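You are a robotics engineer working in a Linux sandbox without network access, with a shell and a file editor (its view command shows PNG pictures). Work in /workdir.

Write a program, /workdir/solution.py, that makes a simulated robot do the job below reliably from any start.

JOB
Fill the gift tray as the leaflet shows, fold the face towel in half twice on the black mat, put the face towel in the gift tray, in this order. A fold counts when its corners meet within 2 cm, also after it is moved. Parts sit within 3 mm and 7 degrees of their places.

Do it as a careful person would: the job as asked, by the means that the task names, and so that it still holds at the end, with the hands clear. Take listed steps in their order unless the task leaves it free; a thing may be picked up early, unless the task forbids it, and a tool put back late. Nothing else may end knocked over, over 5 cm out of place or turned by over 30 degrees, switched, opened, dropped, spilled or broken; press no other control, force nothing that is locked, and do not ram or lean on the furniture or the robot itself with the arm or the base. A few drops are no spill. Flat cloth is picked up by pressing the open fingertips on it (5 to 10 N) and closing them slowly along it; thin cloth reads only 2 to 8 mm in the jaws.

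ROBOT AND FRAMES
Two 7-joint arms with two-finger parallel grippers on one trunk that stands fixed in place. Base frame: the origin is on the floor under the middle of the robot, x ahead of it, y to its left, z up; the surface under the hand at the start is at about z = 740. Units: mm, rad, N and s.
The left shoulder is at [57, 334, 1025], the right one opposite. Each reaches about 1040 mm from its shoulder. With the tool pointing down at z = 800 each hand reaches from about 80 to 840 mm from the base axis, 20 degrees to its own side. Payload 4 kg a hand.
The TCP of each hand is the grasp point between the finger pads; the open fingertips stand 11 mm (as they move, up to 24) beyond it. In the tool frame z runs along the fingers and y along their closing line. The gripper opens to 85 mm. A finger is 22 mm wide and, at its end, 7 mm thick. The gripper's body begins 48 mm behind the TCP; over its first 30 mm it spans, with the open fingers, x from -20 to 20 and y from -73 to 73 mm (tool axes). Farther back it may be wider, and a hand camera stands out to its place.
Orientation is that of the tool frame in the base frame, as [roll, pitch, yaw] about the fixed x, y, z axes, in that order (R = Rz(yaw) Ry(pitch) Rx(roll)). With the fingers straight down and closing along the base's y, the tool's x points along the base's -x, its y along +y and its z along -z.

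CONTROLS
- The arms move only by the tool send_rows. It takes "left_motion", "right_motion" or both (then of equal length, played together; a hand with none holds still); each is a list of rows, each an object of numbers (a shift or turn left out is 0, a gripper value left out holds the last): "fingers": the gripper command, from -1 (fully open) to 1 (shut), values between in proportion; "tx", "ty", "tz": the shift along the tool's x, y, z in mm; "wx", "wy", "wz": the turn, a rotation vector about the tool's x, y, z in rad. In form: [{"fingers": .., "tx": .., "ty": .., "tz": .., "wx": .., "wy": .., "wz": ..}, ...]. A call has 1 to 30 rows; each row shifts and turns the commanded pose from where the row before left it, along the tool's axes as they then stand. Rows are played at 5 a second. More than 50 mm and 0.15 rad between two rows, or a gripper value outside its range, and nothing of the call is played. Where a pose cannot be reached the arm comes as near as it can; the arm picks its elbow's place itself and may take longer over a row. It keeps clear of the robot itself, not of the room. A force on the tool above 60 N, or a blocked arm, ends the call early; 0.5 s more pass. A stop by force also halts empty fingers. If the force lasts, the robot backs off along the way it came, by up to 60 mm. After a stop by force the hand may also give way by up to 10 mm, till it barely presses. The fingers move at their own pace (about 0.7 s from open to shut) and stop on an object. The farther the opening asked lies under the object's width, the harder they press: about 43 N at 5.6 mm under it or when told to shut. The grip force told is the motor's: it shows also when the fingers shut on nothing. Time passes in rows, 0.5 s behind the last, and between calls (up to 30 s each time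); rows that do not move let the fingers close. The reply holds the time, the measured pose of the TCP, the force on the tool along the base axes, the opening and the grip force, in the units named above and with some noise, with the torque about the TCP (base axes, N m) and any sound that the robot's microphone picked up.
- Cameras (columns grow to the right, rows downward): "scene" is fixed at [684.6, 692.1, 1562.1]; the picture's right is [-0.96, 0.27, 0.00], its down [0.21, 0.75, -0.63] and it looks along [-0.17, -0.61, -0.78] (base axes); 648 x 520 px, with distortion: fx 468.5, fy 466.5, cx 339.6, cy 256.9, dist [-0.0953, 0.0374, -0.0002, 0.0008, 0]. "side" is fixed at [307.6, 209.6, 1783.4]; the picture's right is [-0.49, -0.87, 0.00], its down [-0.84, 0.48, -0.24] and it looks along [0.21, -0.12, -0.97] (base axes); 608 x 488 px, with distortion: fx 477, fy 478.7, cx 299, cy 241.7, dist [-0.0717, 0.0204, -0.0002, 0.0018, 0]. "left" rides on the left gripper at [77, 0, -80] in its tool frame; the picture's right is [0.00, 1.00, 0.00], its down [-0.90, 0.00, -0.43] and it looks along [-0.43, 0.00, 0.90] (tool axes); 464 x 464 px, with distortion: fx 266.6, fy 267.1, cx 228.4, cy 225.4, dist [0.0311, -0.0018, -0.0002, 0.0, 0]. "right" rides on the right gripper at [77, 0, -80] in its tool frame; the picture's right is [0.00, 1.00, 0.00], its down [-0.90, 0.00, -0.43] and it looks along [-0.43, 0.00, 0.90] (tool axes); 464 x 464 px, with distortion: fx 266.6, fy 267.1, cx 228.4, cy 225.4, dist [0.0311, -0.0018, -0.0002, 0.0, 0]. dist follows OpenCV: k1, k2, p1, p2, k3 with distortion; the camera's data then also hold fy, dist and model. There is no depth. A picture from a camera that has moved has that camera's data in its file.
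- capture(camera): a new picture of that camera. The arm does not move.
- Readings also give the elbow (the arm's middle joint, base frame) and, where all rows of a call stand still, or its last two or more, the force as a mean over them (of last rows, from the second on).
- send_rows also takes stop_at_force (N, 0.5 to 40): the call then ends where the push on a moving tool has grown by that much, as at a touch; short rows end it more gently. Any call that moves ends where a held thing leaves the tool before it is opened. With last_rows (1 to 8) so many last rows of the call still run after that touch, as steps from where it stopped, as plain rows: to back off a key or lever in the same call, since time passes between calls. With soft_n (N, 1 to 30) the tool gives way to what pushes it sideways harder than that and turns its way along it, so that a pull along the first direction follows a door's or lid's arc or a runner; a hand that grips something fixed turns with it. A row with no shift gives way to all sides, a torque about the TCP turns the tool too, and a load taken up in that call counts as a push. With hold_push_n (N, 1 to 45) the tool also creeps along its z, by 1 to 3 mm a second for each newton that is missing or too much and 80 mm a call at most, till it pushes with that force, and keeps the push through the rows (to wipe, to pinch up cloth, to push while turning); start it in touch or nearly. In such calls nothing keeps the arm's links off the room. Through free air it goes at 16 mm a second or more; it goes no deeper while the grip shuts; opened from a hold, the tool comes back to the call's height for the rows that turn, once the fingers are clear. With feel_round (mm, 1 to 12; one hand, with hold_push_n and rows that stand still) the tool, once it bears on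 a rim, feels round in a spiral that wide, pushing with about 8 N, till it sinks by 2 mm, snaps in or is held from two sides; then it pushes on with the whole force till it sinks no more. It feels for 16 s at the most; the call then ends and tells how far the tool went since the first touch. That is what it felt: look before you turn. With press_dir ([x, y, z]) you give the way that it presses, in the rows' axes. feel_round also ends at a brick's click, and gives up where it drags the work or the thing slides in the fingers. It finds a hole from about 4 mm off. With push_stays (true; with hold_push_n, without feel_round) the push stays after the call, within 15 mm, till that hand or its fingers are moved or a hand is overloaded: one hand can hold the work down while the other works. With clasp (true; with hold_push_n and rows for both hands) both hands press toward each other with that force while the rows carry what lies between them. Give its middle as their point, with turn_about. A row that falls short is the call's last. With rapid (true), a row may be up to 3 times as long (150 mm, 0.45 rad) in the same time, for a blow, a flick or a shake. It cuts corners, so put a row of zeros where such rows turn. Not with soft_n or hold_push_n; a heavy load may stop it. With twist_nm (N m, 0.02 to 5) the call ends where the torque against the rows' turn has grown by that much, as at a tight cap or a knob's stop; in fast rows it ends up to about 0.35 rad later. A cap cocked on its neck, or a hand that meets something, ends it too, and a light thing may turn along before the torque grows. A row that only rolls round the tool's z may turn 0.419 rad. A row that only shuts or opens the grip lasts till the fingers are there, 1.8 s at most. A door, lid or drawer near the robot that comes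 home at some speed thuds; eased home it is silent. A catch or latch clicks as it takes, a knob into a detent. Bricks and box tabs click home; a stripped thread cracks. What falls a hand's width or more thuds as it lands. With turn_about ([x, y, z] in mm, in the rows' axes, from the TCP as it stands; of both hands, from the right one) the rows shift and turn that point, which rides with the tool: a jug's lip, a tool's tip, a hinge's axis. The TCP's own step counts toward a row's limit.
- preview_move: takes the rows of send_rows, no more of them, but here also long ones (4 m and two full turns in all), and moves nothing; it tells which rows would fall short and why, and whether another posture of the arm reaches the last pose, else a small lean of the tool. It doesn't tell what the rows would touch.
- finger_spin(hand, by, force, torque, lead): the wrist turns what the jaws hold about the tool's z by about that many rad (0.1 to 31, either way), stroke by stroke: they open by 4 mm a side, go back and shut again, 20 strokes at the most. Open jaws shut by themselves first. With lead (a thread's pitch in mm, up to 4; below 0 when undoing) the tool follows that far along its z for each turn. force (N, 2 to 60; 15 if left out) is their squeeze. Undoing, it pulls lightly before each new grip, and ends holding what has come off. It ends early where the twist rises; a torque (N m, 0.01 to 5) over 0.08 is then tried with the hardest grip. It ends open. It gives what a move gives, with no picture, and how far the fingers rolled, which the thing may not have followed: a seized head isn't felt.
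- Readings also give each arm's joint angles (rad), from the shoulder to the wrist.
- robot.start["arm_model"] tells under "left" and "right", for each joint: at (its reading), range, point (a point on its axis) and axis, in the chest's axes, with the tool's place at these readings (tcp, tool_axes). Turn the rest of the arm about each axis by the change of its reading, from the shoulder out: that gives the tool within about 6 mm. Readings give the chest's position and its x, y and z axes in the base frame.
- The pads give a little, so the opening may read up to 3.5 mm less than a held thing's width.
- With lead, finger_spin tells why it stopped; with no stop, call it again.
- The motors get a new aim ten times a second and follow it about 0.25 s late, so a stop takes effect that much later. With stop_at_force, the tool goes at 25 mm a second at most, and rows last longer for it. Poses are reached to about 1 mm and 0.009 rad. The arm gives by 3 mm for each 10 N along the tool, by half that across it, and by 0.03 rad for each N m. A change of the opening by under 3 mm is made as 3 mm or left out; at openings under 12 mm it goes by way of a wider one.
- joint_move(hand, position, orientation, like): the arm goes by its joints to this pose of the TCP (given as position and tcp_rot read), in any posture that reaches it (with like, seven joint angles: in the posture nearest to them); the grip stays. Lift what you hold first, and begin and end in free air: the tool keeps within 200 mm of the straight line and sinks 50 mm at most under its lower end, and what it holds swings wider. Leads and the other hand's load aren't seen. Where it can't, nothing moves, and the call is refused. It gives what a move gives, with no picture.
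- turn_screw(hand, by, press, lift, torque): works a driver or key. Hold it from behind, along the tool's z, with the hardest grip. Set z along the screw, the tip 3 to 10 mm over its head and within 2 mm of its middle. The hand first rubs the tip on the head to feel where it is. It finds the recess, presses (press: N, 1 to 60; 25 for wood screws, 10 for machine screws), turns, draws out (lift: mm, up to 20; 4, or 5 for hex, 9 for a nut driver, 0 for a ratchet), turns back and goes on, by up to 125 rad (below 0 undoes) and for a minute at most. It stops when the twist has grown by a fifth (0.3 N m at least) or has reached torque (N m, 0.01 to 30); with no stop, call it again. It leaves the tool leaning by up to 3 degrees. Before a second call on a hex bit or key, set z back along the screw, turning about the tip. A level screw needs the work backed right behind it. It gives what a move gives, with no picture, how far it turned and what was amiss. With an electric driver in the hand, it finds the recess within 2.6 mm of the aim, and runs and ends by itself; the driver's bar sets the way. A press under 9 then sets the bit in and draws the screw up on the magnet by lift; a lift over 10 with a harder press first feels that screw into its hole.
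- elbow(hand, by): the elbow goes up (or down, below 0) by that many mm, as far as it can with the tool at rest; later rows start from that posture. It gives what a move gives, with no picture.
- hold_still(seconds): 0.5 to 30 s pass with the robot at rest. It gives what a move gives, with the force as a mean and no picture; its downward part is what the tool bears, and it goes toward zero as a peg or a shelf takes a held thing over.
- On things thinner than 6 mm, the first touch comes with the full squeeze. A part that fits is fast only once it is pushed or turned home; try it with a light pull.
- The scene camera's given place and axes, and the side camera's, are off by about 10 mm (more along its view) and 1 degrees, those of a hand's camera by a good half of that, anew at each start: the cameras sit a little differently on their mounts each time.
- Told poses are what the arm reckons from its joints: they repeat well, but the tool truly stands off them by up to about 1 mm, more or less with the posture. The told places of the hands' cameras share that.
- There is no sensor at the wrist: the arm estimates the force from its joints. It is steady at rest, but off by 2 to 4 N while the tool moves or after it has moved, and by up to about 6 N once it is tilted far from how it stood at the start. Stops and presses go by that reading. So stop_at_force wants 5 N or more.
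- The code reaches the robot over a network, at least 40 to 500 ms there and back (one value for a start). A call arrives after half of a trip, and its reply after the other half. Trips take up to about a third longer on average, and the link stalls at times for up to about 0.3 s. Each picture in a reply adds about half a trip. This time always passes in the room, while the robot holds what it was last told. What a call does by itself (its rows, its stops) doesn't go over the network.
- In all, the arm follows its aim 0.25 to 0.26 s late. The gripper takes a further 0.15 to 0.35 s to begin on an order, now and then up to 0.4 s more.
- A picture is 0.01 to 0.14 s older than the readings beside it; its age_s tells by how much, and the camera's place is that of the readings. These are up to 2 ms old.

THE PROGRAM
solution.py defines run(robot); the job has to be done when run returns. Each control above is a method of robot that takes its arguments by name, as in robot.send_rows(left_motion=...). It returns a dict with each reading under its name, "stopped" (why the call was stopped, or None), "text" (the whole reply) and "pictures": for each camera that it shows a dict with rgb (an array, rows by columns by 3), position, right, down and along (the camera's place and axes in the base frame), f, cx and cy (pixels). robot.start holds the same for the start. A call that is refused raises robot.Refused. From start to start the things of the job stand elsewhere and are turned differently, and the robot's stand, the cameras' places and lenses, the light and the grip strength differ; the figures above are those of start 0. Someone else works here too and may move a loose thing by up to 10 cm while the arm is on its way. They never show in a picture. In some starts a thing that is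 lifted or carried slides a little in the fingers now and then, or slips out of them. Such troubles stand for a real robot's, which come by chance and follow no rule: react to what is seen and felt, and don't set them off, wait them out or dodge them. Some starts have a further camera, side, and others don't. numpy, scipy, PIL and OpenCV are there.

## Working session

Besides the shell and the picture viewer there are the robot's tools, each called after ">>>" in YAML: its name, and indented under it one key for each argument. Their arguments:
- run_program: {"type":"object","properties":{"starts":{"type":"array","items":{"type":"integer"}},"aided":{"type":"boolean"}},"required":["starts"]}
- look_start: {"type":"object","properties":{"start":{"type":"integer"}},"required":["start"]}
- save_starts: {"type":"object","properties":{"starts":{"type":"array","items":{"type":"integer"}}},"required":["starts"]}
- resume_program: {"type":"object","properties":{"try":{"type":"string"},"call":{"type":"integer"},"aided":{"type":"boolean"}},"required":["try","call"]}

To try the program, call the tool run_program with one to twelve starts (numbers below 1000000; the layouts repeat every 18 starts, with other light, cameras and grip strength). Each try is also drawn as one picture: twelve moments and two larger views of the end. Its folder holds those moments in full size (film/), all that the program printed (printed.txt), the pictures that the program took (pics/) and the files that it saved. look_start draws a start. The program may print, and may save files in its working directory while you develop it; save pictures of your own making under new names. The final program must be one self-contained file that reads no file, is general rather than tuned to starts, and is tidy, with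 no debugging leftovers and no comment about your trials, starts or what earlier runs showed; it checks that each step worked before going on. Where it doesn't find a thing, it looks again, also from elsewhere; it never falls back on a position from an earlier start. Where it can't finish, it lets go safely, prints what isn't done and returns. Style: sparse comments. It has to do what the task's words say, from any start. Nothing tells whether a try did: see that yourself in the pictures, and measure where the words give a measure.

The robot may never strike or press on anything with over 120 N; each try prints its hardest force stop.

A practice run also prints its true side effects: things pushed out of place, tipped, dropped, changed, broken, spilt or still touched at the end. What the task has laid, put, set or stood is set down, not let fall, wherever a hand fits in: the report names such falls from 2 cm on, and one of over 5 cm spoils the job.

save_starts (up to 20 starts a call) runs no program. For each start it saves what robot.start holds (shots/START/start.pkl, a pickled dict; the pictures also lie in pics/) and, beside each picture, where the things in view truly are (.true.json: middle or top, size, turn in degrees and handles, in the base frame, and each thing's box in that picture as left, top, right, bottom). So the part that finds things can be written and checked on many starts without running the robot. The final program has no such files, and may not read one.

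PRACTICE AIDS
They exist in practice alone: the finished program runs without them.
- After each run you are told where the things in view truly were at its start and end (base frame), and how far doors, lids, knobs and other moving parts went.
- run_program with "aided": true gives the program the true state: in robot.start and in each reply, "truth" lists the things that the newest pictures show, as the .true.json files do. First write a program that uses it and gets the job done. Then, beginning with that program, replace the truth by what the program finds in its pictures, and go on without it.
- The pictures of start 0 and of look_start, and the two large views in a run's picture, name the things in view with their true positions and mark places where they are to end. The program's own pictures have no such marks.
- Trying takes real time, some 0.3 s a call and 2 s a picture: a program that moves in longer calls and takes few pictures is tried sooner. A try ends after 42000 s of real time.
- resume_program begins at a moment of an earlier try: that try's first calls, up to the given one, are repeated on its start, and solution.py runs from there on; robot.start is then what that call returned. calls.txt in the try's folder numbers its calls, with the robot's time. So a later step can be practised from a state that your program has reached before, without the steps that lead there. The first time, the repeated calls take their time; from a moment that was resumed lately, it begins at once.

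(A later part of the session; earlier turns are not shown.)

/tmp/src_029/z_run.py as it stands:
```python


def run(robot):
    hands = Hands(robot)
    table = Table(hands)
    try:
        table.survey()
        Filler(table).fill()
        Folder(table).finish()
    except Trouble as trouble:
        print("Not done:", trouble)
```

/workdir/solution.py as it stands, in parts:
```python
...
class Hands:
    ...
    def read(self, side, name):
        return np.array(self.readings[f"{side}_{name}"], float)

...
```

```bash
cd /workdir; ls; ls dev; wc -l src/*.py; cat dev/x_cycle.py; cat dev/cyc.py
```

```text
dev
pics
runs
shots
solution.py
src
start0
view
base.py
car.py
cyc.py
debug.py
ed.py
exp.py
folds.py
lab.py
mk.sh
sheet.py
state.py
state2.py
summ.py
t_at.py
t_cal.py
t_cal2.py
t_close.py
t_col.py
t_cr.py
t_crop.py
t_drop.py
t_e.py
t_fin.py
t_find.py
t_flip.py
t_ft.py
t_grip.py
t_h.py
t_hang.py
t_hue.py
t_kink.py
t_lab.py
t_last.py
t_lay.py
t_lb.py
t_mat.py
t_mock.py
t_ov.py
t_raw.py
t_s.py
t_s58.py
t_see.py
t_seg.py
t_side.py
t_spot.py
t_st.py
t_tail.py
t_tr2.py
t_tray.py
t_tw.py
t_unroll.py
t_wb.py
t_wr.py
t_zoom.py
vis.py
x_c2.py
x_c3.py
x_carry.py
x_cycle.py
x_drop.py
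x_fill.py
x_flip.py
x_nofold.py
x_pinch.py
x_state.py
x_t1.py
x_t2.py
x_t3.py
x_t4.py
x_t5.py
   164 src/a_head.py
   207 src/b_view.py
   281 src/c_things.py
   201 src/d_hands.py
   284 src/e_room.py
   329 src/f_fill.py
   109 src/g_cloth.py
   364 src/h_towel.py
   192 src/i_fold.py
    17 src/z_run.py
  2148 total

import os as _os
START = int(_os.getcwd().split("start")[-1]) if "start" in _os.getcwd() else 0
VARIANTS = [6.0, 11.0]
CYCLES, CAP = 5, 1150


def _finish(self):
    global SLACK
    self.table.refresh()
    self.table.cloth = np.zeros((0, 2))
    t0, cycle = _D["t"], 0
    while cycle < CYCLES and (_D["t"] < t0 + CAP or self.folds) and _D["t"] < min(t0 + CAP + 300, 2300):
        SLACK = VARIANTS[(START + cycle) % len(VARIANTS)]
        log("SLACK", SLACK)
        try:
            if self.advance():
                log("DONE variant", (START + cycle) % len(VARIANTS))
                if cycle == 0:
                    self.table.check_pockets()
                    log("POCKETS", len(self.table.filled))
                cycle, self.folds = cycle + 1, 0
        except SETBACKS as trouble:
            print("face towel:", repr(trouble) if not isinstance(trouble, Trouble) else trouble)
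            self.cloth.withdraw()


Folder.finish = _finish
_put = Folder.put_in_tray


def _put_in_tray(self, packet):
    _put(self, packet)
    if self.regripped:
        return
    hands, bay = self.hands, self.bay()
    for k, (turn, xy) in enumerate(((-PI / 4, (-80, 58)), (-PI / 2, (-55, 60)), (0, (-82, 45)))):
        self.cloth.peep(to_base(bay, (*xy, 10)), bay[3] + turn)
        log("CLOSE", k, hands.pose("right"))


Folder.put_in_tray = _put_in_tray
import re,glob,sys,json,numpy as np
run=sys.argv[1]; M=[];T=[];S=[]
tri=lambda l:np.array([list(map(int,m.split())) for m in re.findall(r'\((-?\d+ -?\d+ -?\d+)\)',l)])
f2=lambda a:' '.join('%3d,%3d'%tuple(p[:2]) for p in a)
def dims(l):
    m=re.search(r'\] ([\d.nan]+) \[(.*?)\]',l); return '%.0f/%s'%(float(m[1]),'/'.join('%.0f'%float(x) for x in m[2].split()))
for f in sorted(glob.glob(f'/workdir/runs/{run}_*/log.txt')):
    s=f.split('start')[-1].split('/')[0]; row='';laid=False
    for l in open(f):
        if ' STRIP ' in l:
            if row: print(row)
            a=tri(l); S.append(a); row=f"{s} {l.split()[0]:>6} {dims(l)} {f2(a)}"; laid=False
        elif '   laid' in l: laid=True
        elif 'pinch right' in l: w=re.search(r' w (\S+)',l)[1]
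        elif '   lifted' in l: row+=f" | {'/'.join(str(int(x)) for x in eval(l[l.index('{'):]).values())} w{w}>{l.split()[2]}"
        elif 'hanging' in l: row+=f">{l.split()[2]}"
        elif ' PACKET ' in l:
            a=tri(l); (T if laid else M).append(a); row+=f" | {dims(l)} {f2(a)} ={l.split()[-1]}"
        elif 'out of bay' in l: row+=f" bay{float(l.split()[4]):.0f}"
        elif 'corners do not meet' in l or 'hangs over' in l: row+=' REJ'
        elif 'face towel: it slipped' in l and row and 'bay' not in row and 'REJ' not in row: row+=' SLIP'
        elif 'POCKETS' in l: row+=' P'+l.split()[-1]
    if row: print(row)
for n,a in (('strip',S),('mat',M),('tray',T)):
    a=np.array(a); print(n,len(a),'median',np.median(a,0)[:,:2].tolist(),'sd',a.std(0)[:,:2].round(1).tolist())
```

```bash
cd /workdir; cat src/i_fold.py src/z_run.py
```

```text
# ---------------------------------------------------------------- folding the towel

HELD_WIDTH = {"left": 130.0, "right": 125.5}    # folded once, as each hand sees it while it holds the edge
LEAD = 11.0         # of the upper layer in the first fold: half of what the inner layers gain in the second
SLACK = 0.0
UNROLL = 41.0       # how far beyond the fingers a held edge comes to lie
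PINCH_LINE = 52.0   # of the second fold's pinch, from the open side
STACK_LINE = 38.0   # of the pinch that carries the folded towel, from the open side
# After each fold, the lengths and widths that the towel has if its corners meet.
FOLDED_SIZE = {1: ((345, 374), (117, 130)), 2: ((158, 192), (118, 137))}
FULL_GRIP = 10.5    # the least opening of jaws that have all four layers


def arc(start, end, height):
    return [raised(start + (end - start) * (1 - np.cos(angle)) / 2, height * np.sin(angle))
            for angle in np.linspace(0.5, PI, 8)]


class Folder:
    def __init__(self, table):
        self.table, self.hands, self.cloth = table, table.hands, Cloth(table)
        self.spreader = Spreader(self.cloth)
        self.folds, self.place, self.regripped = 0, None, False

    def finish(self):
        self.table.refresh()
        self.table.cloth = np.zeros((0, 2))
        for _ in range(70):
            try:
                if self.advance():
                    return
            except SETBACKS as trouble:
                print("face towel:", trouble)
                self.cloth.withdraw()
        raise Trouble("the face towel does not come to lie folded in the tray")

    def advance(self):
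        """Take the towel one step on. True once it lies folded in the tray."""
        if self.folds == 0:
            return self.first_fold(self.spreader.spread())
        if self.folds == 1:
            return self.second_fold(self.inspect("left"))
        self.table.find_tray_again()
        packet = self.inspect("right")
        if box_gap(self.table.tray, TRAY_SIZE, packet.centre) > 0:
            return self.put_in_tray(packet)
        log("   out of bay", box_gap(self.bay(), BAY_SIZE, packet.points).max(), to_local(self.bay(), flat(packet.box(), 750))[:, :2].round().tolist())  #D
        if box_gap(self.bay(), BAY_SIZE, packet.points).max() > 12:
            self.folds = 0
            raise Trouble("it hangs over the tray's rim")
        return True

    def bay(self):
        return np.r_[to_base(self.table.tray, (BAY_X, 0, -BAY_DEPTH)), self.table.tray[3:]]

    def inspect(self, side):
        """The towel's outline, if it is as it should be after the folds made so far."""
        folds, self.folds = self.folds, 0
        for _ in range(2):
            outline = self.cloth.overview(self.place + (40, 0), 1010, 742 + 8 * folds, side)
            near, self.place = norm(outline.centre - self.place) < 40, outline.centre
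            if near and outline.seen.all():
                break
        ways, size = outline.axes()
        short, long = ways[np.argsort(size)]
        length = outline.width(outline.centre, long)
        widths = [outline.width(outline.centre + end * (length / 2 - 35) * long, short) for end in (-1, 1)]
        log(("", "STRIP", "PACKET")[folds], size, length, np.array(widths), outline.area / np.prod(size), layers(folds, outline))  #D
        (shortest, longest), (narrowest, widest) = FOLDED_SIZE[folds]
        if not (shortest < length < longest and all(narrowest < width < widest for width in widths)
                and outline.area > 0.87 * np.prod(size)):
            raise Trouble("its corners do not meet")
        self.folds = folds
        return outline

    def creep(self, sides, back, miss_of):
        """Bring the held edge on until it is where it belongs, or comes no nearer."""
        misses = np.nan_to_num([miss_of(side) for side in sides])
        for _ in range(3):
            log("   creep", misses, *[self.hands.pose(side)[:2] for side in sides], towel_truth())  #D
            if misses.max() < 3.5:
                return
            here = {side: self.hands.pose(side) for side in sides}
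            there = {side: shifted(here[side], -miss * back) for side, miss in zip(sides, np.clip(misses, 0, 30))}
            self.cloth.sweep([{side: raised((here[side] + there[side]) / 2, 16) for side in sides}, there], 8)
            seen = np.array([miss_of(side) for side in sides])
            misses = np.where(np.isnan(seen), misses / 2, seen * (seen < 0.7 * misses))

    def first_fold(self, outline):
        """Bring the far corners onto the near ones."""
        cloth, hands = self.cloth, self.hands
        (back, left), _ = outline.axes()
        note_order()  #D
        for side, xy in zip(SIDES, outline.box()[[2, 1]]):
            cloth.take_corner(side, outline.corner_near(xy, 22), -SIGN[side] * left)
        left = unit(hands.pose("left")[:2] - hands.pose("right")[:2])
        back = -across(left)
        taut = {side: shifted(at_height(hands.pose(side), PINCH_Z + 13), 10 * back) for side in SIDES}
        cloth.move(taut, 8)
        way = (UNROLL + 42 - TOWEL_SHORT) * back - LEAD * left
        cloth.move({side: arc(q, shifted(q, way - SIGN[side] * SLACK * left), 78) for side, q in taut.items()}, 15)

        def miss(side):
            line = hands.pose(side)[:2] - 18 * SIGN[side] * left
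            return 2 * (cloth.outline(side, self.table.floor_at(line) + 4).width(line, back) - HELD_WIDTH[side])

        self.creep(SIDES, back, miss)
        self.folds, self.place = 1, (hands.pose("left")[:2] + hands.pose("right")[:2]) / 2 + 25 * back
        log("folding", hands.pose("left")[:3], hands.pose("right")[:3])  #D
        cloth.release(*SIDES)

    def second_fold(self, strip):
        """Bring the left end onto the right one."""
        cloth, hands = self.cloth, self.hands
        (back, left), _ = strip.axes()
        lower, upper = (strip.square_corner(xy, (way, -back)) for xy, way in zip(strip.box()[[0, 3]], (-left, left)))
        cloth.pinch("left", Pinch(upper + PINCH_LINE * back - 16 * left, -back, 44.0, 2, -0.1 * left))
        log("   ends", lower, upper, towel_truth())  #D

        # Drawing it a little to the left leaves room for a hand between it and the gifts.
        room = min(part.gap(q, flat(lower + 40 * back + 14 * left, q[2] + 20)) for part, q in self.table.places.items())
        pull = np.clip(80 - room, 4, 30) * left
        start, lower = shifted(raised(hands.pose("left"), 8), pull), lower + 14 * left + pull

        def path():
            return arc(start, pose(lower + PINCH_LINE * back + (UNROLL + 13 - 0.8 * SLACK) * left, PINCH_Z + 26, start[3]), 108)

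        def miss(side):
            return cloth.outline(side, 749).reach(hands.pose(side)[:2] - 20 * heading(start[3]), -left) - UNROLL - 5 + 0.8 * SLACK

        self.folds = 0
        cloth.move({"left": [start] + path()[:5]}, 18)
        guess = lower  #D
        lower = cloth.outline("left").square_corner(lower, (-left, -back))
        log("   lower corner", guess, lower, towel_truth())  #D
        cloth.move({"left": path()[5:]}, 15)
        self.creep(["left"], left, miss)
        log("folding", hands.pose("left")[:3])  #D
        self.folds, self.place = 2, hands.pose("left")[:2] + 50 * left + 12 * back
        cloth.release("left", towards=-left)

    def over_bay(self, turn, ahead=0.0, height=0.0, tilt=0.0):
        """The right hand's pose over where the towel's corners are to lie, turned by `turn` from the tray."""
        bay = self.bay()
        way = bay[3] - 0.084
        place = to_base(bay, (STACK_OPENING / 2 - 75, 60 - STACK_LINE, height + 32))
        near = azimuth("right", bay) - np.mean(WRIST_TURN)
        return pose(place[:2] + ahead * heading(way), place[2], near + wrap(way + turn - near), tilt * heading(way))

    def put_in_tray(self, packet):
        """Take the towel by its four corners and lay it in the bay, the closed end towards the gifts."""
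        cloth, hands, table = self.cloth, self.hands, self.table
        (back, left), _ = packet.axes()
        corner = packet.square_corner(packet.box()[0], (-left, -back))
        place = corner + STACK_LINE * back + (STACK_OPENING / 2 - 8) * left
        pinch = Pinch(place, -back, STACK_OPENING, layers=4, tilt=0.23 * left, push=10)

        def awkward(q):
            laid = self.over_bay(q[3] - angle_of(left))
            roll = abs(laid[3] - azimuth("right", laid) + np.mean(WRIST_TURN))
            return 100 * max(roll - 2.3, 0) + max(8 - table.border_gap(to_base(laid, gripper_points(60))).min(), 0)

        q = cheapest((cost + awkward(q), q) for cost, q in cloth.pinch_poses("right", pinch))[1]
        self.folds, turn = 0, q[3] - angle_of(left)
        cloth.pinch("right", pinch, q)
        log("   pinched", towel_truth(hands) and layers())  #D
        start = hands.pose("right")
        cloth.move({"right": raised(start, 30)}, 8)
        log("   lifted", hands.width("right"))  #D
        self.regripped = hands.width("right") < FULL_GRIP and not self.regripped
        if self.regripped:
            cloth.move({"right": raised(start, 4)}, 8)
            cloth.release_stack("right", left)
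            self.folds = 2
            return
        cloth.move({"right": [shifted(raised(start, 136 * np.sin(angle)), 95 * (1 - np.cos(angle)) * left)
                              for angle in (0.4, 0.8, 1.2)] + [shifted(raised(start, 260), 110 * left)]}, 20)
        for stop in ((110, 260, 0.2), (30, 300), (-50, 300)):
            cloth.move({"right": self.over_bay(turn, *stop)}, 25, slack=80)
            if table.follow_tray([cloth.look_past("right")], least_share=0.48):
                break
        else:
            raise Trouble("the tray is not where it was")
        log("   hanging", hands.width("right"), layers())  #D
        way = ((110, 260, 0.2), (134, 158, 0.2), (95, 124, 0.2), (52, 82, 0.2), (14, 40, 0.05), (0, 18, 0.05))
        cloth.move({"right": [self.over_bay(turn, *stop) for stop in way]}, 14)
        cloth.move({"right": self.over_bay(turn, 0, -12, 0.05)}, 4, stop_at_force=5)
        log("   laid", hands.pose("right") - self.over_bay(turn), hands.width("right"), towel_truth(hands) and layers())  #D
        cloth.release_stack("right", heading(self.bay()[3]))
        self.folds, self.place = 2, self.bay()[:2]


def run(robot):
    table = Table(Hands(robot))
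    filler, folder = Filler(table), Folder(table)
    steps = [("find the mat and the gift tray", table.survey),
             ("fill the gift tray", filler.fill),
             ("fold the face towel twice and put it in the gift tray", folder.finish),
             ("see that the gifts still sit in their pockets", filler.fill)]
    for done, (_, step) in enumerate(steps):
        try:
            step()
        except SETBACKS as trouble:
            table.hands.let_go()
            print(f"Stopped: {trouble}. Not done: {'; '.join(name for name, _ in steps[done:])}.")
            return
    print("Done.")
```

```bash
cd /workdir; cat src/g_cloth.py src/h_towel.py; dev/mk.sh dev/x_cycle.py; python -c "import ast;ast.parse(open('solution.py').read())"; tail -5 solution.py
```

```text
# ---------------------------------------------------------------- the towel in pictures

TOWEL_SHORT, TOWEL_LONG = 250.0, 350.0
CLOTH_Z = 746.0


@dataclass(frozen=True)
class Corner:
    place: np.ndarray
    inward: np.ndarray
    flaw: float     # 0 for a sharp right angle with straight sides, over 4 for a poor one
    angle: float = PI / 2
    held_by: str = None


def towel_image(view):
    """0 to 1: how much of each pixel is towel."""
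    yellow, chroma = view.tint(*TOWEL_TINT), view.sat * view.val
    usual = np.median(chroma[yellow > 0.9]) if (yellow > 0.9).any() else 1.0
    not_wood = band(1 - view.rgb[..., 2] / (view.rgb[..., 1] + 1e-3), 0.32, 9, 0.06)
    return band(view.hue, *TOWEL_TINT[:2], 4) * np.minimum(chroma / min(0.8 * usual, 0.3), not_wood)


class Outline:
    """The towel's outline on the plane at z, counterclockwise, a point to every 2 mm."""

    def __init__(self, view, centre, z=CLOTH_Z):
        self.view, self.z = view, z
        grid = Grid(np.subtract(centre, 400), np.add(centre, 400), 1.6)
        towel, seen = grid.plan([view], towel_image, z)
        contours = cv2.findContours((towel > 0.5).astype(np.uint8), cv2.RETR_EXTERNAL, cv2.CHAIN_APPROX_NONE)[0]
        cells = max(contours, key=cv2.contourArea, default=np.zeros((1, 1, 2), np.int32))
        self.area = cv2.contourArea(cells) * grid.cell ** 2
        if self.area < 2500:
            raise Unseen("it is not to be seen")
        cells = cells[::-1 if cv2.contourArea(cells, True) < 0 else 1, 0]
        ring = gaussian_filter1d(grid.low + cells * grid.cell, 1.2, axis=0, mode="wrap")
        run = np.r_[0, np.cumsum(norm(np.diff(ring, axis=0)))]
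        self.points = np.stack([np.interp(np.arange(0, run[-1], 2.0), run, column) for column in ring.T], -1)
        seen = cv2.erode(seen.astype(np.uint8), np.ones((5, 5)))
        self.seen = sample(seen.astype(np.float32), grid.cells(self.points)) > 0.99
        self.centre = self.points.mean(0)

    def corners(self):
        points, count = self.points, len(self.points)
        back, ahead = (unit(np.roll(points, shift, 0) - points) for shift in (9, -9))
        sharpness = np.where(np.sum(across(ahead) * back, 1) > 0, np.sum(back * ahead, 1), -1)
        found = []
        for i in np.flatnonzero((sharpness == maximum_filter1d(sharpness, 17, mode="wrap")) & (sharpness > -0.75)):
            arms = [(i + sense * np.arange(4, 21)) % count for sense in (-1, 1)]
            if not self.seen[i]:
                continue
            middles = [points[arm].mean(0) for arm in arms]
            ways = [unit(points[arm[9:]].mean(0) - points[arm[:8]].mean(0)) for arm in arms]
            bent = sum(np.std(points[arm] @ across(way)) for arm, way in zip(arms, ways))
            angle = np.arccos(np.clip(ways[0] @ ways[1], -1, 1))
            normals = across(np.array(ways))
            meet = np.linalg.lstsq(normals, np.sum(normals * middles, 1), rcond=0.1)[0]
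            blunt = norm(meet - points[i])
            inward = unit(middles[0] + middles[1] - 2 * points[i]) if blunt > 6 else unit(ways[0] + ways[1])
            found.append(Corner(meet if blunt < 6 else points[i] - inward, inward,
                                abs(angle - PI / 2) / 0.17 + bent / 0.7 + max(blunt - 2, 0) / 1.5, angle))
        return sorted(found, key=lambda corner: corner.flaw)

    def corner_near(self, xy, within):
        near = [corner for corner in self.corners() if norm(corner.place - xy) < within]
        return min(near, key=lambda corner: corner.flaw + norm(corner.place - xy) * 4 / within, default=None)

    def edge_share(self, start, end):
        """How much of the way between two places runs along an edge of the cloth that is in view."""
        way = unit(end - start)
        along, aside = np.arange(40, norm(end - start) - 40, 3.0), np.arange(-16, 16.1, 1.0)
        uv = self.view.project(flat(start + along[:, None, None] * way + aside[:, None] * across(way), self.z + 3))
        shade = gaussian_filter1d(np.log(sample(self.view.rgb, uv).sum(-1) + 0.1), 1.5, axis=0)
        slope = np.abs(shade[:, 3:] - shade[:, :-3])
        seen = sample(self.view.clear, uv).min(1) > 0.99
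        total = 0 * slope[0]
        for row in np.minimum(slope[seen] / 0.1, 1):
            total = np.maximum(total, maximum_filter1d(total, 3) - 0.3) + row
        return total.max() / max(seen.sum(), 40)

    def box(self):
        """The four corners of the smallest rectangle round it: near right, far right, far left, near left."""
        corners = cv2.boxPoints(cv2.minAreaRect(self.points.astype(np.float32))).astype(float)
        return corners[np.argsort(angle_of(corners - corners.mean(0)))]

    def axes(self):
        """The directions of its box, away from the robot and to the left, and its size along them."""
        box = self.box()
        sides = np.array([box[1] - box[0], box[3] - box[0]])
        return unit(sides), norm(sides)

    def reach(self, origin, way, within=12.0):
        """How far the cloth reaches from a place in a direction; NaN if its edge there is not in view."""
        offsets = self.points[self.seen] - origin
        ahead = offsets[np.abs(offsets @ across(way)) < within] @ way
        ahead = ahead[ahead > max(ahead.max(initial=0) - 8, 10)]
        return np.median(ahead) if len(ahead) > 3 else np.nan

    def width(self, origin, way):
        return self.reach(origin, way) + self.reach(origin, -way)

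    def square_corner(self, near, ways):
        """Where two edges meet near a place, given the directions in which they face."""
        inside = near - 36 * np.sum(ways, 0)
        misses = np.nan_to_num([self.reach(inside, way, 14) - 36 for way in ways])
        return near + (misses * (np.abs(misses) < 25)) @ np.array(ways)


# ---------------------------------------------------------------- holding cloth

PINCH_Z = 768.5     # of the TCP, with the fingertips on one layer
HANG_Z = 1190.0
DEPTH = 14.0        # of a pinch from the edge that the jaws close across
INSET = 20.0        # of a pinch from the corner
STACK_OPENING = 73.0    # of jaws that gather all four layers


@dataclass(frozen=True)
class Pinch:
    place: np.ndarray
    ridge: np.ndarray       # the jaws close across this direction
    opening: float = 36.0
    layers: int = 1
    tilt: tuple = (0.0, 0.0)
    push: float = 7.0


def corner_pinches(corner):
    """The ways to take a corner: across either of its edges, or across its tip if that is folded."""
    if corner.angle < 1.15:
        return [Pinch(corner.place + 30 * corner.inward, corner.inward, 44.0)]
    ridges = {sense: heading(angle_of(corner.inward) + sense * min(corner.angle, 2.0) / 2) for sense in (1, -1)}
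    return [Pinch(corner.place + INSET * ridge - sense * DEPTH * across(ridge), ridge)
            for sense, ridge in ridges.items()]


class Cloth:
    """Looking at the towel, and taking, moving and letting go of it."""

    def __init__(self, table):
        self.table, self.hands = table, table.hands
        self.trail = {}     # for each hand that holds cloth, the angle from its yaw to where the cloth runs
        self.released = None

    def outline(self, side, z=CLOTH_Z):
        hidden = [part.hull(q) for part, q in self.table.places.items()]
        hidden += [to_base(self.hands.pose(other), gripper_points(10)[:-24]) for other in self.trail if other != side]
        return Outline(self.hands.look(side).without(hidden), self.hands.pose(side)[:2], z)

    def look_past(self, side):
        """A view without the cloth that this hand holds."""
        view = self.hands.look(side)
        towel = cv2.erode((towel_image(view) > 0.3).astype(np.uint8), np.ones((5, 5)))
        view.clear[cv2.dilate(towel, np.ones((13, 13))) > 0] = 0
        return view

    def overview(self, xy, height=1140.0, z=CLOTH_Z, side="left"):
        """The outline from a hand that goes over xy."""
        goal = self.table.outlook(side, xy, height)
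        if not self.trail:
            self.table.make_room(side, goal, xy - (0, 100 * SIGN[side]))
        self.hands.travel({side: goal}, OVER_Z, {side: OPEN}, 80)
        outline = self.outline(side, z)
        log("overview", outline.area, outline.box().round().astype(int).tolist(), outline.corners()[:5], towel_truth())  #D
        return outline

    def find(self, xy):
        """The whole outline of the towel, which was last near xy."""
        mat = self.table.mat[:2]
        for place in (xy, mat - (0, 250), mat + (0, 250), mat + (130, 0), mat - (130, 0)):
            try:
                outline = self.overview(place - (35, 0), side=self.nearer_hand(place))
                if outline.seen.all():
                    return outline
                return self.overview(outline.centre - (35, 0), 1180, side=self.nearer_hand(outline.centre))
            except Unseen:
                continue
        raise Unseen("it is not to be seen")

    def peep(self, point, yaw):
        """The right hand's view of a point from low down, looking in that direction."""
        near = azimuth("right", point) - np.mean(WRIST_TURN)
        yaw = nearest_yaw("right", point, near + wrap(yaw - near))
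        poses = [leaned("right", hand_at(point + flat(-(15 + 0.8 * rise) * heading(yaw), 49 + rise), yaw, lean))
                 for lean in (0.2, 0, -0.2) for rise in (0, 15, 30, 60)]
        q = max(poses, key=lambda q: min(self.table.gap(to_base(q, gripper_points(OPEN))).min(), 8))
        self.hands.travel({"right": q}, OVER_Z, {"right": OPEN}, 80)
        return self.hands.look("right")

    def nearer_hand(self, xy):
        return "left" if xy[1] > self.table.mat[1] - 90 else "right"

    def pinch_poses(self, side, pinch):
        """(cost, pose) for each way to make a pinch; the camera is best over the ridge."""
        for yaw in wrist_yaws(side, pinch.place, angle_of(pinch.ridge), PI):
            q = leaned(side, pose(pinch.place, PINCH_Z + self.table.floor_at(pinch.place) - MAT_Z, yaw, pinch.tilt))
            q[:2] -= 22 * q[4:]
            gap = self.table.gap(to_base(q, gripper_points(pinch.opening))).min()
            uneven = abs((q[4:] - pinch.tilt) @ across(pinch.ridge))
            lean = norm(q[4:] - pinch.tilt)
            yield max(8 - gap, 0) + 3 * (heading(yaw) @ pinch.ridge > 0) + 30 * uneven + 40 * lean ** 2, q

    def pinch_pose(self, side, pinch):
        return cheapest(self.pinch_poses(side, pinch))

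    def pinch(self, side, pinch, q=None):
        hands, q = self.hands, self.pinch_pose(side, pinch)[1] if q is None else q
        hands.travel({side: raised(q, 16 + 8 * pinch.layers)}, 880, {side: pinch.opening})
        self.trail[side] = wrap(angle_of(pinch.ridge) - q[3])
        if not hands.move({side: raised(q, -14)}, step=4, stop_at_force=5):
            raise Trouble("the fingers found no towel")
        touch = hands.pose(side)  #D
        widths = np.linspace(hands.width(side), 0, int(pinch.opening / 3.6) + 1)[1:]
        if pinch.layers > 2:
            widths = np.r_[[pinch.opening] * 7, widths, [0] * 3]
        hands.play({side: [hands.pose(side)] * len(widths)}, {side: widths}, hold_push_n=pinch.push)
        log("   pinch", side, touch[:3], touch[4:], hands.pose(side)[2], "w", hands.width(side), hands.read(side, "grip_force"), "gap", self.table.gap(to_base(q, gripper_points(pinch.opening))).min())  #D
        if hands.width(side) < 1.5:
            raise Trouble("the fingers did not get hold of the towel")

    def corner_pinch(self, side, corner, along):
        """(cost, pinch) for a corner; `along` is the edge to be held, or None."""
        options = []
        for pinch in corner_pinches(corner):
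            off = 0 if along is None else np.arccos(np.clip(pinch.ridge @ along, -1, 1))
            if along is not None and off < 0.25 and corner.angle > 1.15:
                pinch = replace(pinch, ridge=along)
            liked = pinch.ridge @ (0, -SIGN[side])
            options.append((self.pinch_pose(side, pinch)[0] + 40 * off - liked, pinch))
        return cheapest(options)

    def take_corner(self, side, corner, along=None):
        """Look at a corner from close by, and pinch it."""
        q = self.pinch_pose(side, self.corner_pinch(side, corner, along)[1])[1]
        self.hands.travel({side: at_height(q, 880)}, 880, {side: OPEN})
        close = self.outline(side).corner_near(corner.place, 35)
        log("corner", side, corner, close, corner_truth(close or corner))  #D
        if close is None:
            raise Trouble("the towel's corner is not where it was")
        self.pinch(side, self.corner_pinch(side, close, along)[1])
        self.trail[side] = wrap(angle_of(close.inward if along is None else along) - self.hands.pose(side)[3])

    def holding(self, side, xy, z, inward):
        """The pose that holds the cloth at xy with the cloth leaving the fingers in that direction."""
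        near = self.hands.pose(side)[3] if len(self.trail) > 1 else azimuth(side, xy) + SIGN[side] * np.mean(WRIST_TURN)
        yaw = near + wrap(angle_of(np.asarray(inward, float)) - self.trail[side] - near)
        q = pose(xy, z, nearest_yaw(side, xy, yaw))
        while q[2] < OVER_Z and self.table.gap(to_base(leaned(side, q), gripper_points(45))).min() < 5:
            q = raised(q, 5)
        return q

    def both(self, centre, span, z):
        """Poses for both hands side by side, with the cloth running from one to the other."""
        return {side: self.holding(side, np.add(centre, (0, SIGN[side] * span / 2)), z, (0, -SIGN[side]))
                for side in SIDES}

    def span(self):
        return norm(self.hands.pose("left")[:3] - self.hands.pose("right")[:3])

    def move(self, goals, step=30.0, **options):
        touched = self.hands.move(goals, step=step, **options)
        if any(self.hands.width(side) < 1.5 for side in self.trail):
            raise Slip("it slipped out of the fingers")
        return touched

    def sweep(self, stops, step=25.0):
        self.move({side: [stop[side] for stop in stops] for side in stops[0]}, step)

    def release(self, *sides, towards=(0.0, 0.0)):
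        """Open the fingers. With `towards` the hands move that way, so that no finger pushes the cloth back."""
        hands, towards = self.hands, np.asarray(towards)
        for side in sides:
            self.trail.pop(side, None)
        self.released = hands.pose(*sides)[:2] if len(sides) == 1 else None
        shares = np.arange(1, 10) / 9
        hands.play({side: [shifted(hands.pose(side), 24 * share * towards) for share in shares] for side in sides},
                   {side: hands.width(side) + 40 * shares for side in sides})
        hands.move({side: shifted(raised(hands.pose(side), 36), 20 * towards) for side in sides}, step=10)
        hands.move({side: raised(hands.pose(side), 80) for side in sides})

    def release_stack(self, side, inward):
        """Let go of several layers: the inner finger pins them down while the outer one moves away."""
        hands = self.hands
        hands.play({side: [hands.pose(side)] * 7}, hold_push_n=7)
        log("   pressed", hands.pose(side), hands.width(side), hands.read(side, "ft_force"))  #D
        del self.trail[side]
        q, widths = hands.pose(side), np.linspace(hands.width(side), STACK_OPENING, 15)
        sense = np.sign(turn_of(q)[:2, 1] @ inward)
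        tips = to_base(q, np.stack([0 * widths, sense * widths / 2, -tip_length(widths)], -1))
        hands.play({side: [q + np.r_[tips[0] - tip, 0, 0, 0] for tip in tips[1:]]}, {side: widths[1:]}, hold_push_n=6)
        hands.move({side: raised(hands.pose(side), 32)}, step=8)
        hands.move({side: raised(hands.pose(side), 80)})

    def let_go(self):
        """Lay down on the mat what the hands still hold, and lift them."""
        hands, centre = self.hands, self.table.mat[:2] + (0, 90)
        for side in [side for side in self.trail if hands.width(side) < 1.5]:
            self.release(side)
        height = max((hands.pose(side)[2] for side in self.trail), default=0)
        if height > 880:
            stops = [(centre + (90, 0), height), (centre - (140, 0), PINCH_Z + 28)]
            if len(self.trail) > 1:
                self.sweep([self.both(xy, self.span(), z) for xy, z in stops])
            else:
                side, = self.trail
                self.table.make_room(side, centre)
                self.sweep([{side: self.holding(side, xy, z, (1, 0))} for xy, z in stops])
        if self.trail:
            self.release(*self.trail)

    def withdraw(self):
        with suppress(Trouble):
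            insist(self.let_go)
        self.hands.let_go()
        self.trail.clear()


# ---------------------------------------------------------------- spreading the towel out

class Spreader:
    def __init__(self, cloth):
        self.cloth, self.table, self.hands = cloth, cloth.table, cloth.hands
        self.tried = []

    def tries_at(self, xy):
        return sum(norm(xy - place) < 20 for place in self.tried[-3:])

    def right_edge(self):
        """The least y at which the towel and the hands keep clear of the tray."""
        table = self.table
        tray = to_base(table.tray, flat(rectangle(TRAY_SIZE, inset=0)[0]))[:, 1].max()
        parts = max([part.hull(table.pocket(part))[:, 1].max() for part in table.filled], default=-np.inf)
        return max(table.mat[1] - TOWEL_LONG / 2, tray + 24, parts + 44)

    def middle(self):
        return np.array([self.table.mat[0], self.right_edge() + TOWEL_LONG / 2])

    def is_spread(self, outline):
        corners = [outline.corner_near(xy, 22) for xy in outline.box()]
        if any(corner is None for corner in corners):
            return False
        places = np.array([corner.place for corner in corners])
        misses = norm(places - np.roll(places, -1, 0)) - [TOWEL_SHORT, TOWEL_LONG] * 2
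        log("   flat?", corners, misses, outline.area / (TOWEL_LONG * TOWEL_SHORT), places.mean(0) - self.middle())  #D
        return (np.abs(misses).max() < 14 and max(corner.flaw for corner in corners) < 9
                and outline.area > 0.96 * TOWEL_LONG * TOWEL_SHORT and abs(outline.axes()[0][0, 1]) < 0.2
                and norm(places.mean(0) - self.middle()) < 55)

    def spread(self):
        """Bring the towel to lie flat on the mat, a long side towards the robot, and return its outline."""
        for attempt in range(12):
            outline = self.cloth.find(self.middle())
            if self.is_spread(outline):
                return outline
            if box_gap(self.table.mat, MAT_SIZE, outline.centre) > 30 or outline.centre[1] < self.right_edge():
                self.fetch(outline)
            elif corners := self.long_side(outline, 8 + 2 * attempt) or self.long_side(self.lay_diagonal(outline), 14):
                self.tried += [corner.place for corner in corners.values()]
                self.lay_flat(corners)
            self.cloth.let_go()
        raise Trouble("it does not come to lie flat")

    def fetch(self, outline):
        """Take the towel anywhere and lift it over the mat."""
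        cloth = self.cloth
        places = [xy for xy in Grid(outline.centre - 120, outline.centre + 120, 30).xy.reshape(-1, 2)
                  if cv2.pointPolygonTest(outline.points.astype(np.float32), xy.tolist(), True) > 20]
        pinches = [Pinch(xy, ridge, 56.0, 8)
                   for xy in places + [outline.centre] for ridge in heading(np.arange(4) * PI / 4)]
        side, pinch = min(product(SIDES, pinches),
                          key=lambda option: cloth.pinch_pose(*option)[0] + 10 * self.tries_at(option[1].place))
        self.tried.append(pinch.place)
        self.table.make_room(side, pinch.place, self.middle())
        cloth.pinch(side, pinch)
        cloth.move({side: at_height(self.hands.pose(side), 1130)}, slack=80)

    def loose_corner(self, outline):
        """The corner that is likeliest to be one of the towel's own, and has not just been tried."""
        def cost(corner):
            hung = 0 if self.cloth.released is None else norm(corner.place - self.cloth.released)
            return (corner.flaw - norm(corner.place - outline.centre) / 12 - hung / 25 + 6 * self.tries_at(corner.place)
                    + self.cloth.corner_pinch("left", corner, None)[0] / 2)

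        corner = min(outline.corners(), key=cost, default=None)
        if corner is None:
            raise Trouble("it shows no corner")
        self.tried.append(corner.place)
        return corner

    def trail_out(self):
        """Hang the towel from the left hand and draw it along the table.

        Returns the corner at its tail or None, and whether it is long enough to be held by the opposite one.
        """
        cloth, table, way = self.cloth, self.table, unit((-0.35, 1))
        start = np.array([table.mat[0] + 25, max(self.right_edge() + 10, table.mat[1] - 60)])
        table.make_room("left", start)
        cloth.move({"left": [raised(self.hands.pose("left"), 60), cloth.holding("left", start, HANG_Z, -way)]})
        cloth.move({"left": cloth.holding("left", start + 400 * way, 965, -way)}, 22)
        self.hands.travel({"right": table.outlook("right", start + 70 * way, 960)}, 960, {"right": OPEN}, 80)
        try:
            outline = cloth.outline("right")
        except Unseen:
            return None, False
        tip = outline.points[np.argmin(outline.points @ way)]
        log("tail", tip, (tip - start) @ way, outline.corner_near(tip, 25), towel_truth())  #D
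        return outline.corner_near(tip, 25), (tip - start) @ way < 128

    def lay_diagonal(self, outline):
        """Get hold of two opposite corners and lay the towel down between them; the right hand keeps its hold."""
        cloth, table, hands = self.cloth, self.table, self.hands
        corner = self.loose_corner(outline)
        for _ in range(5):
            table.make_room("left", corner.place)
            cloth.take_corner("left", corner)
            corner, opposite = self.trail_out()
            if corner and opposite:
                break
            if corner:
                cloth.move({"left": at_height(hands.pose("left") - [0, 40, 0, 0, 0, 0], PINCH_Z + 45)}, 22)
            cloth.let_go()
            corner = corner or self.loose_corner(cloth.find(self.middle()))
        else:
            raise Trouble("its corners do not come apart")
        cloth.take_corner("right", corner)
        span = np.hypot(TOWEL_LONG, TOWEL_SHORT) - 2 * np.hypot(INSET, DEPTH)
        y = min(self.right_edge() + 34 + span, table.mat[1] + 305) - span / 2
        front, middle, back = (np.array([table.mat[0] + x, y]) for x in (-175, -35, 115))
        cloth.move({"right": raised(hands.pose("right"), 40)})
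        cloth.sweep([cloth.both(middle, span - 70, 1010)])
        cloth.move(cloth.both(middle, span, 1010), 4, stop_at_force=6)
        span = cloth.span()
        log("diagonal", span, *[hands.read(side, "ft_force") for side in SIDES], towel_truth(hands))  #D
        cloth.sweep([cloth.both(front, span, 1000), cloth.both(back, span, PINCH_Z + 8)])
        cloth.release("left")
        return cloth.overview(back + (-140, 60), 1060)

    def long_side(self, outline, worst_flaw):
        """For each hand a corner of a long side that nothing covers, or None."""
        corners = [corner for corner in outline.corners() if corner.flaw < worst_flaw]
        for side, trail in self.cloth.trail.items():
            q = self.hands.pose(side)
            corners.append(Corner(q[:2] - INSET * heading(q[3] + trail), heading(q[3] + trail), 0.0, held_by=side))
        options = []
        for left, right in permutations(corners, 2):
            way = left.place - right.place
            off = abs(norm(way) - TOWEL_LONG + 20 * bool(right.held_by))
            again = self.tries_at(left.place) and self.tries_at(right.place) and not right.held_by
            if way[1] > 150 and off < (45 if right.held_by else 28) and not again:
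                share = outline.edge_share(left.place, right.place)
                log("   side", left, right, off, share)  #D
                if share > 0.7:
                    options.append(((left.flaw + right.flaw) / 60 + off / 150 - share, {"left": left, "right": right}))
        return cheapest(options)[1]

    def lay_flat(self, corners):
        """Take a long side by its corners and draw the towel out on the mat towards the robot."""
        cloth, hands, middle = self.cloth, self.hands, self.middle()
        if "right" in cloth.trail and not corners["right"].held_by:
            cloth.release("right")
        for side in SIDES:
            if side not in cloth.trail:
                cloth.take_corner(side, corners[side], unit(corners[OTHER[side]].place - corners[side].place))
        cloth.move({side: raised(hands.pose(side), 50) for side in SIDES})
        cloth.sweep([cloth.both(middle + (100, 0), 280, 1050)])
        cloth.move(cloth.both(middle + (100, 0), TOWEL_LONG - 2 * INSET + 2, 1050), 4, stop_at_force=6)
        span = cloth.span()
        log("edge", span, *[hands.read(side, "ft_force") for side in SIDES], towel_truth(hands))  #D
        cloth.sweep([cloth.both(middle + (x, 0), span, z) for x, z in ((165, 1010), (-85, 800), (-115, PINCH_Z + 5))])
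        cloth.release(*SIDES)
        self.cloth.peep(to_base(bay, (*xy, 10)), bay[3] + turn)
        log("CLOSE", k, hands.pose("right"))


Folder.put_in_tray = _put_in_tray
```

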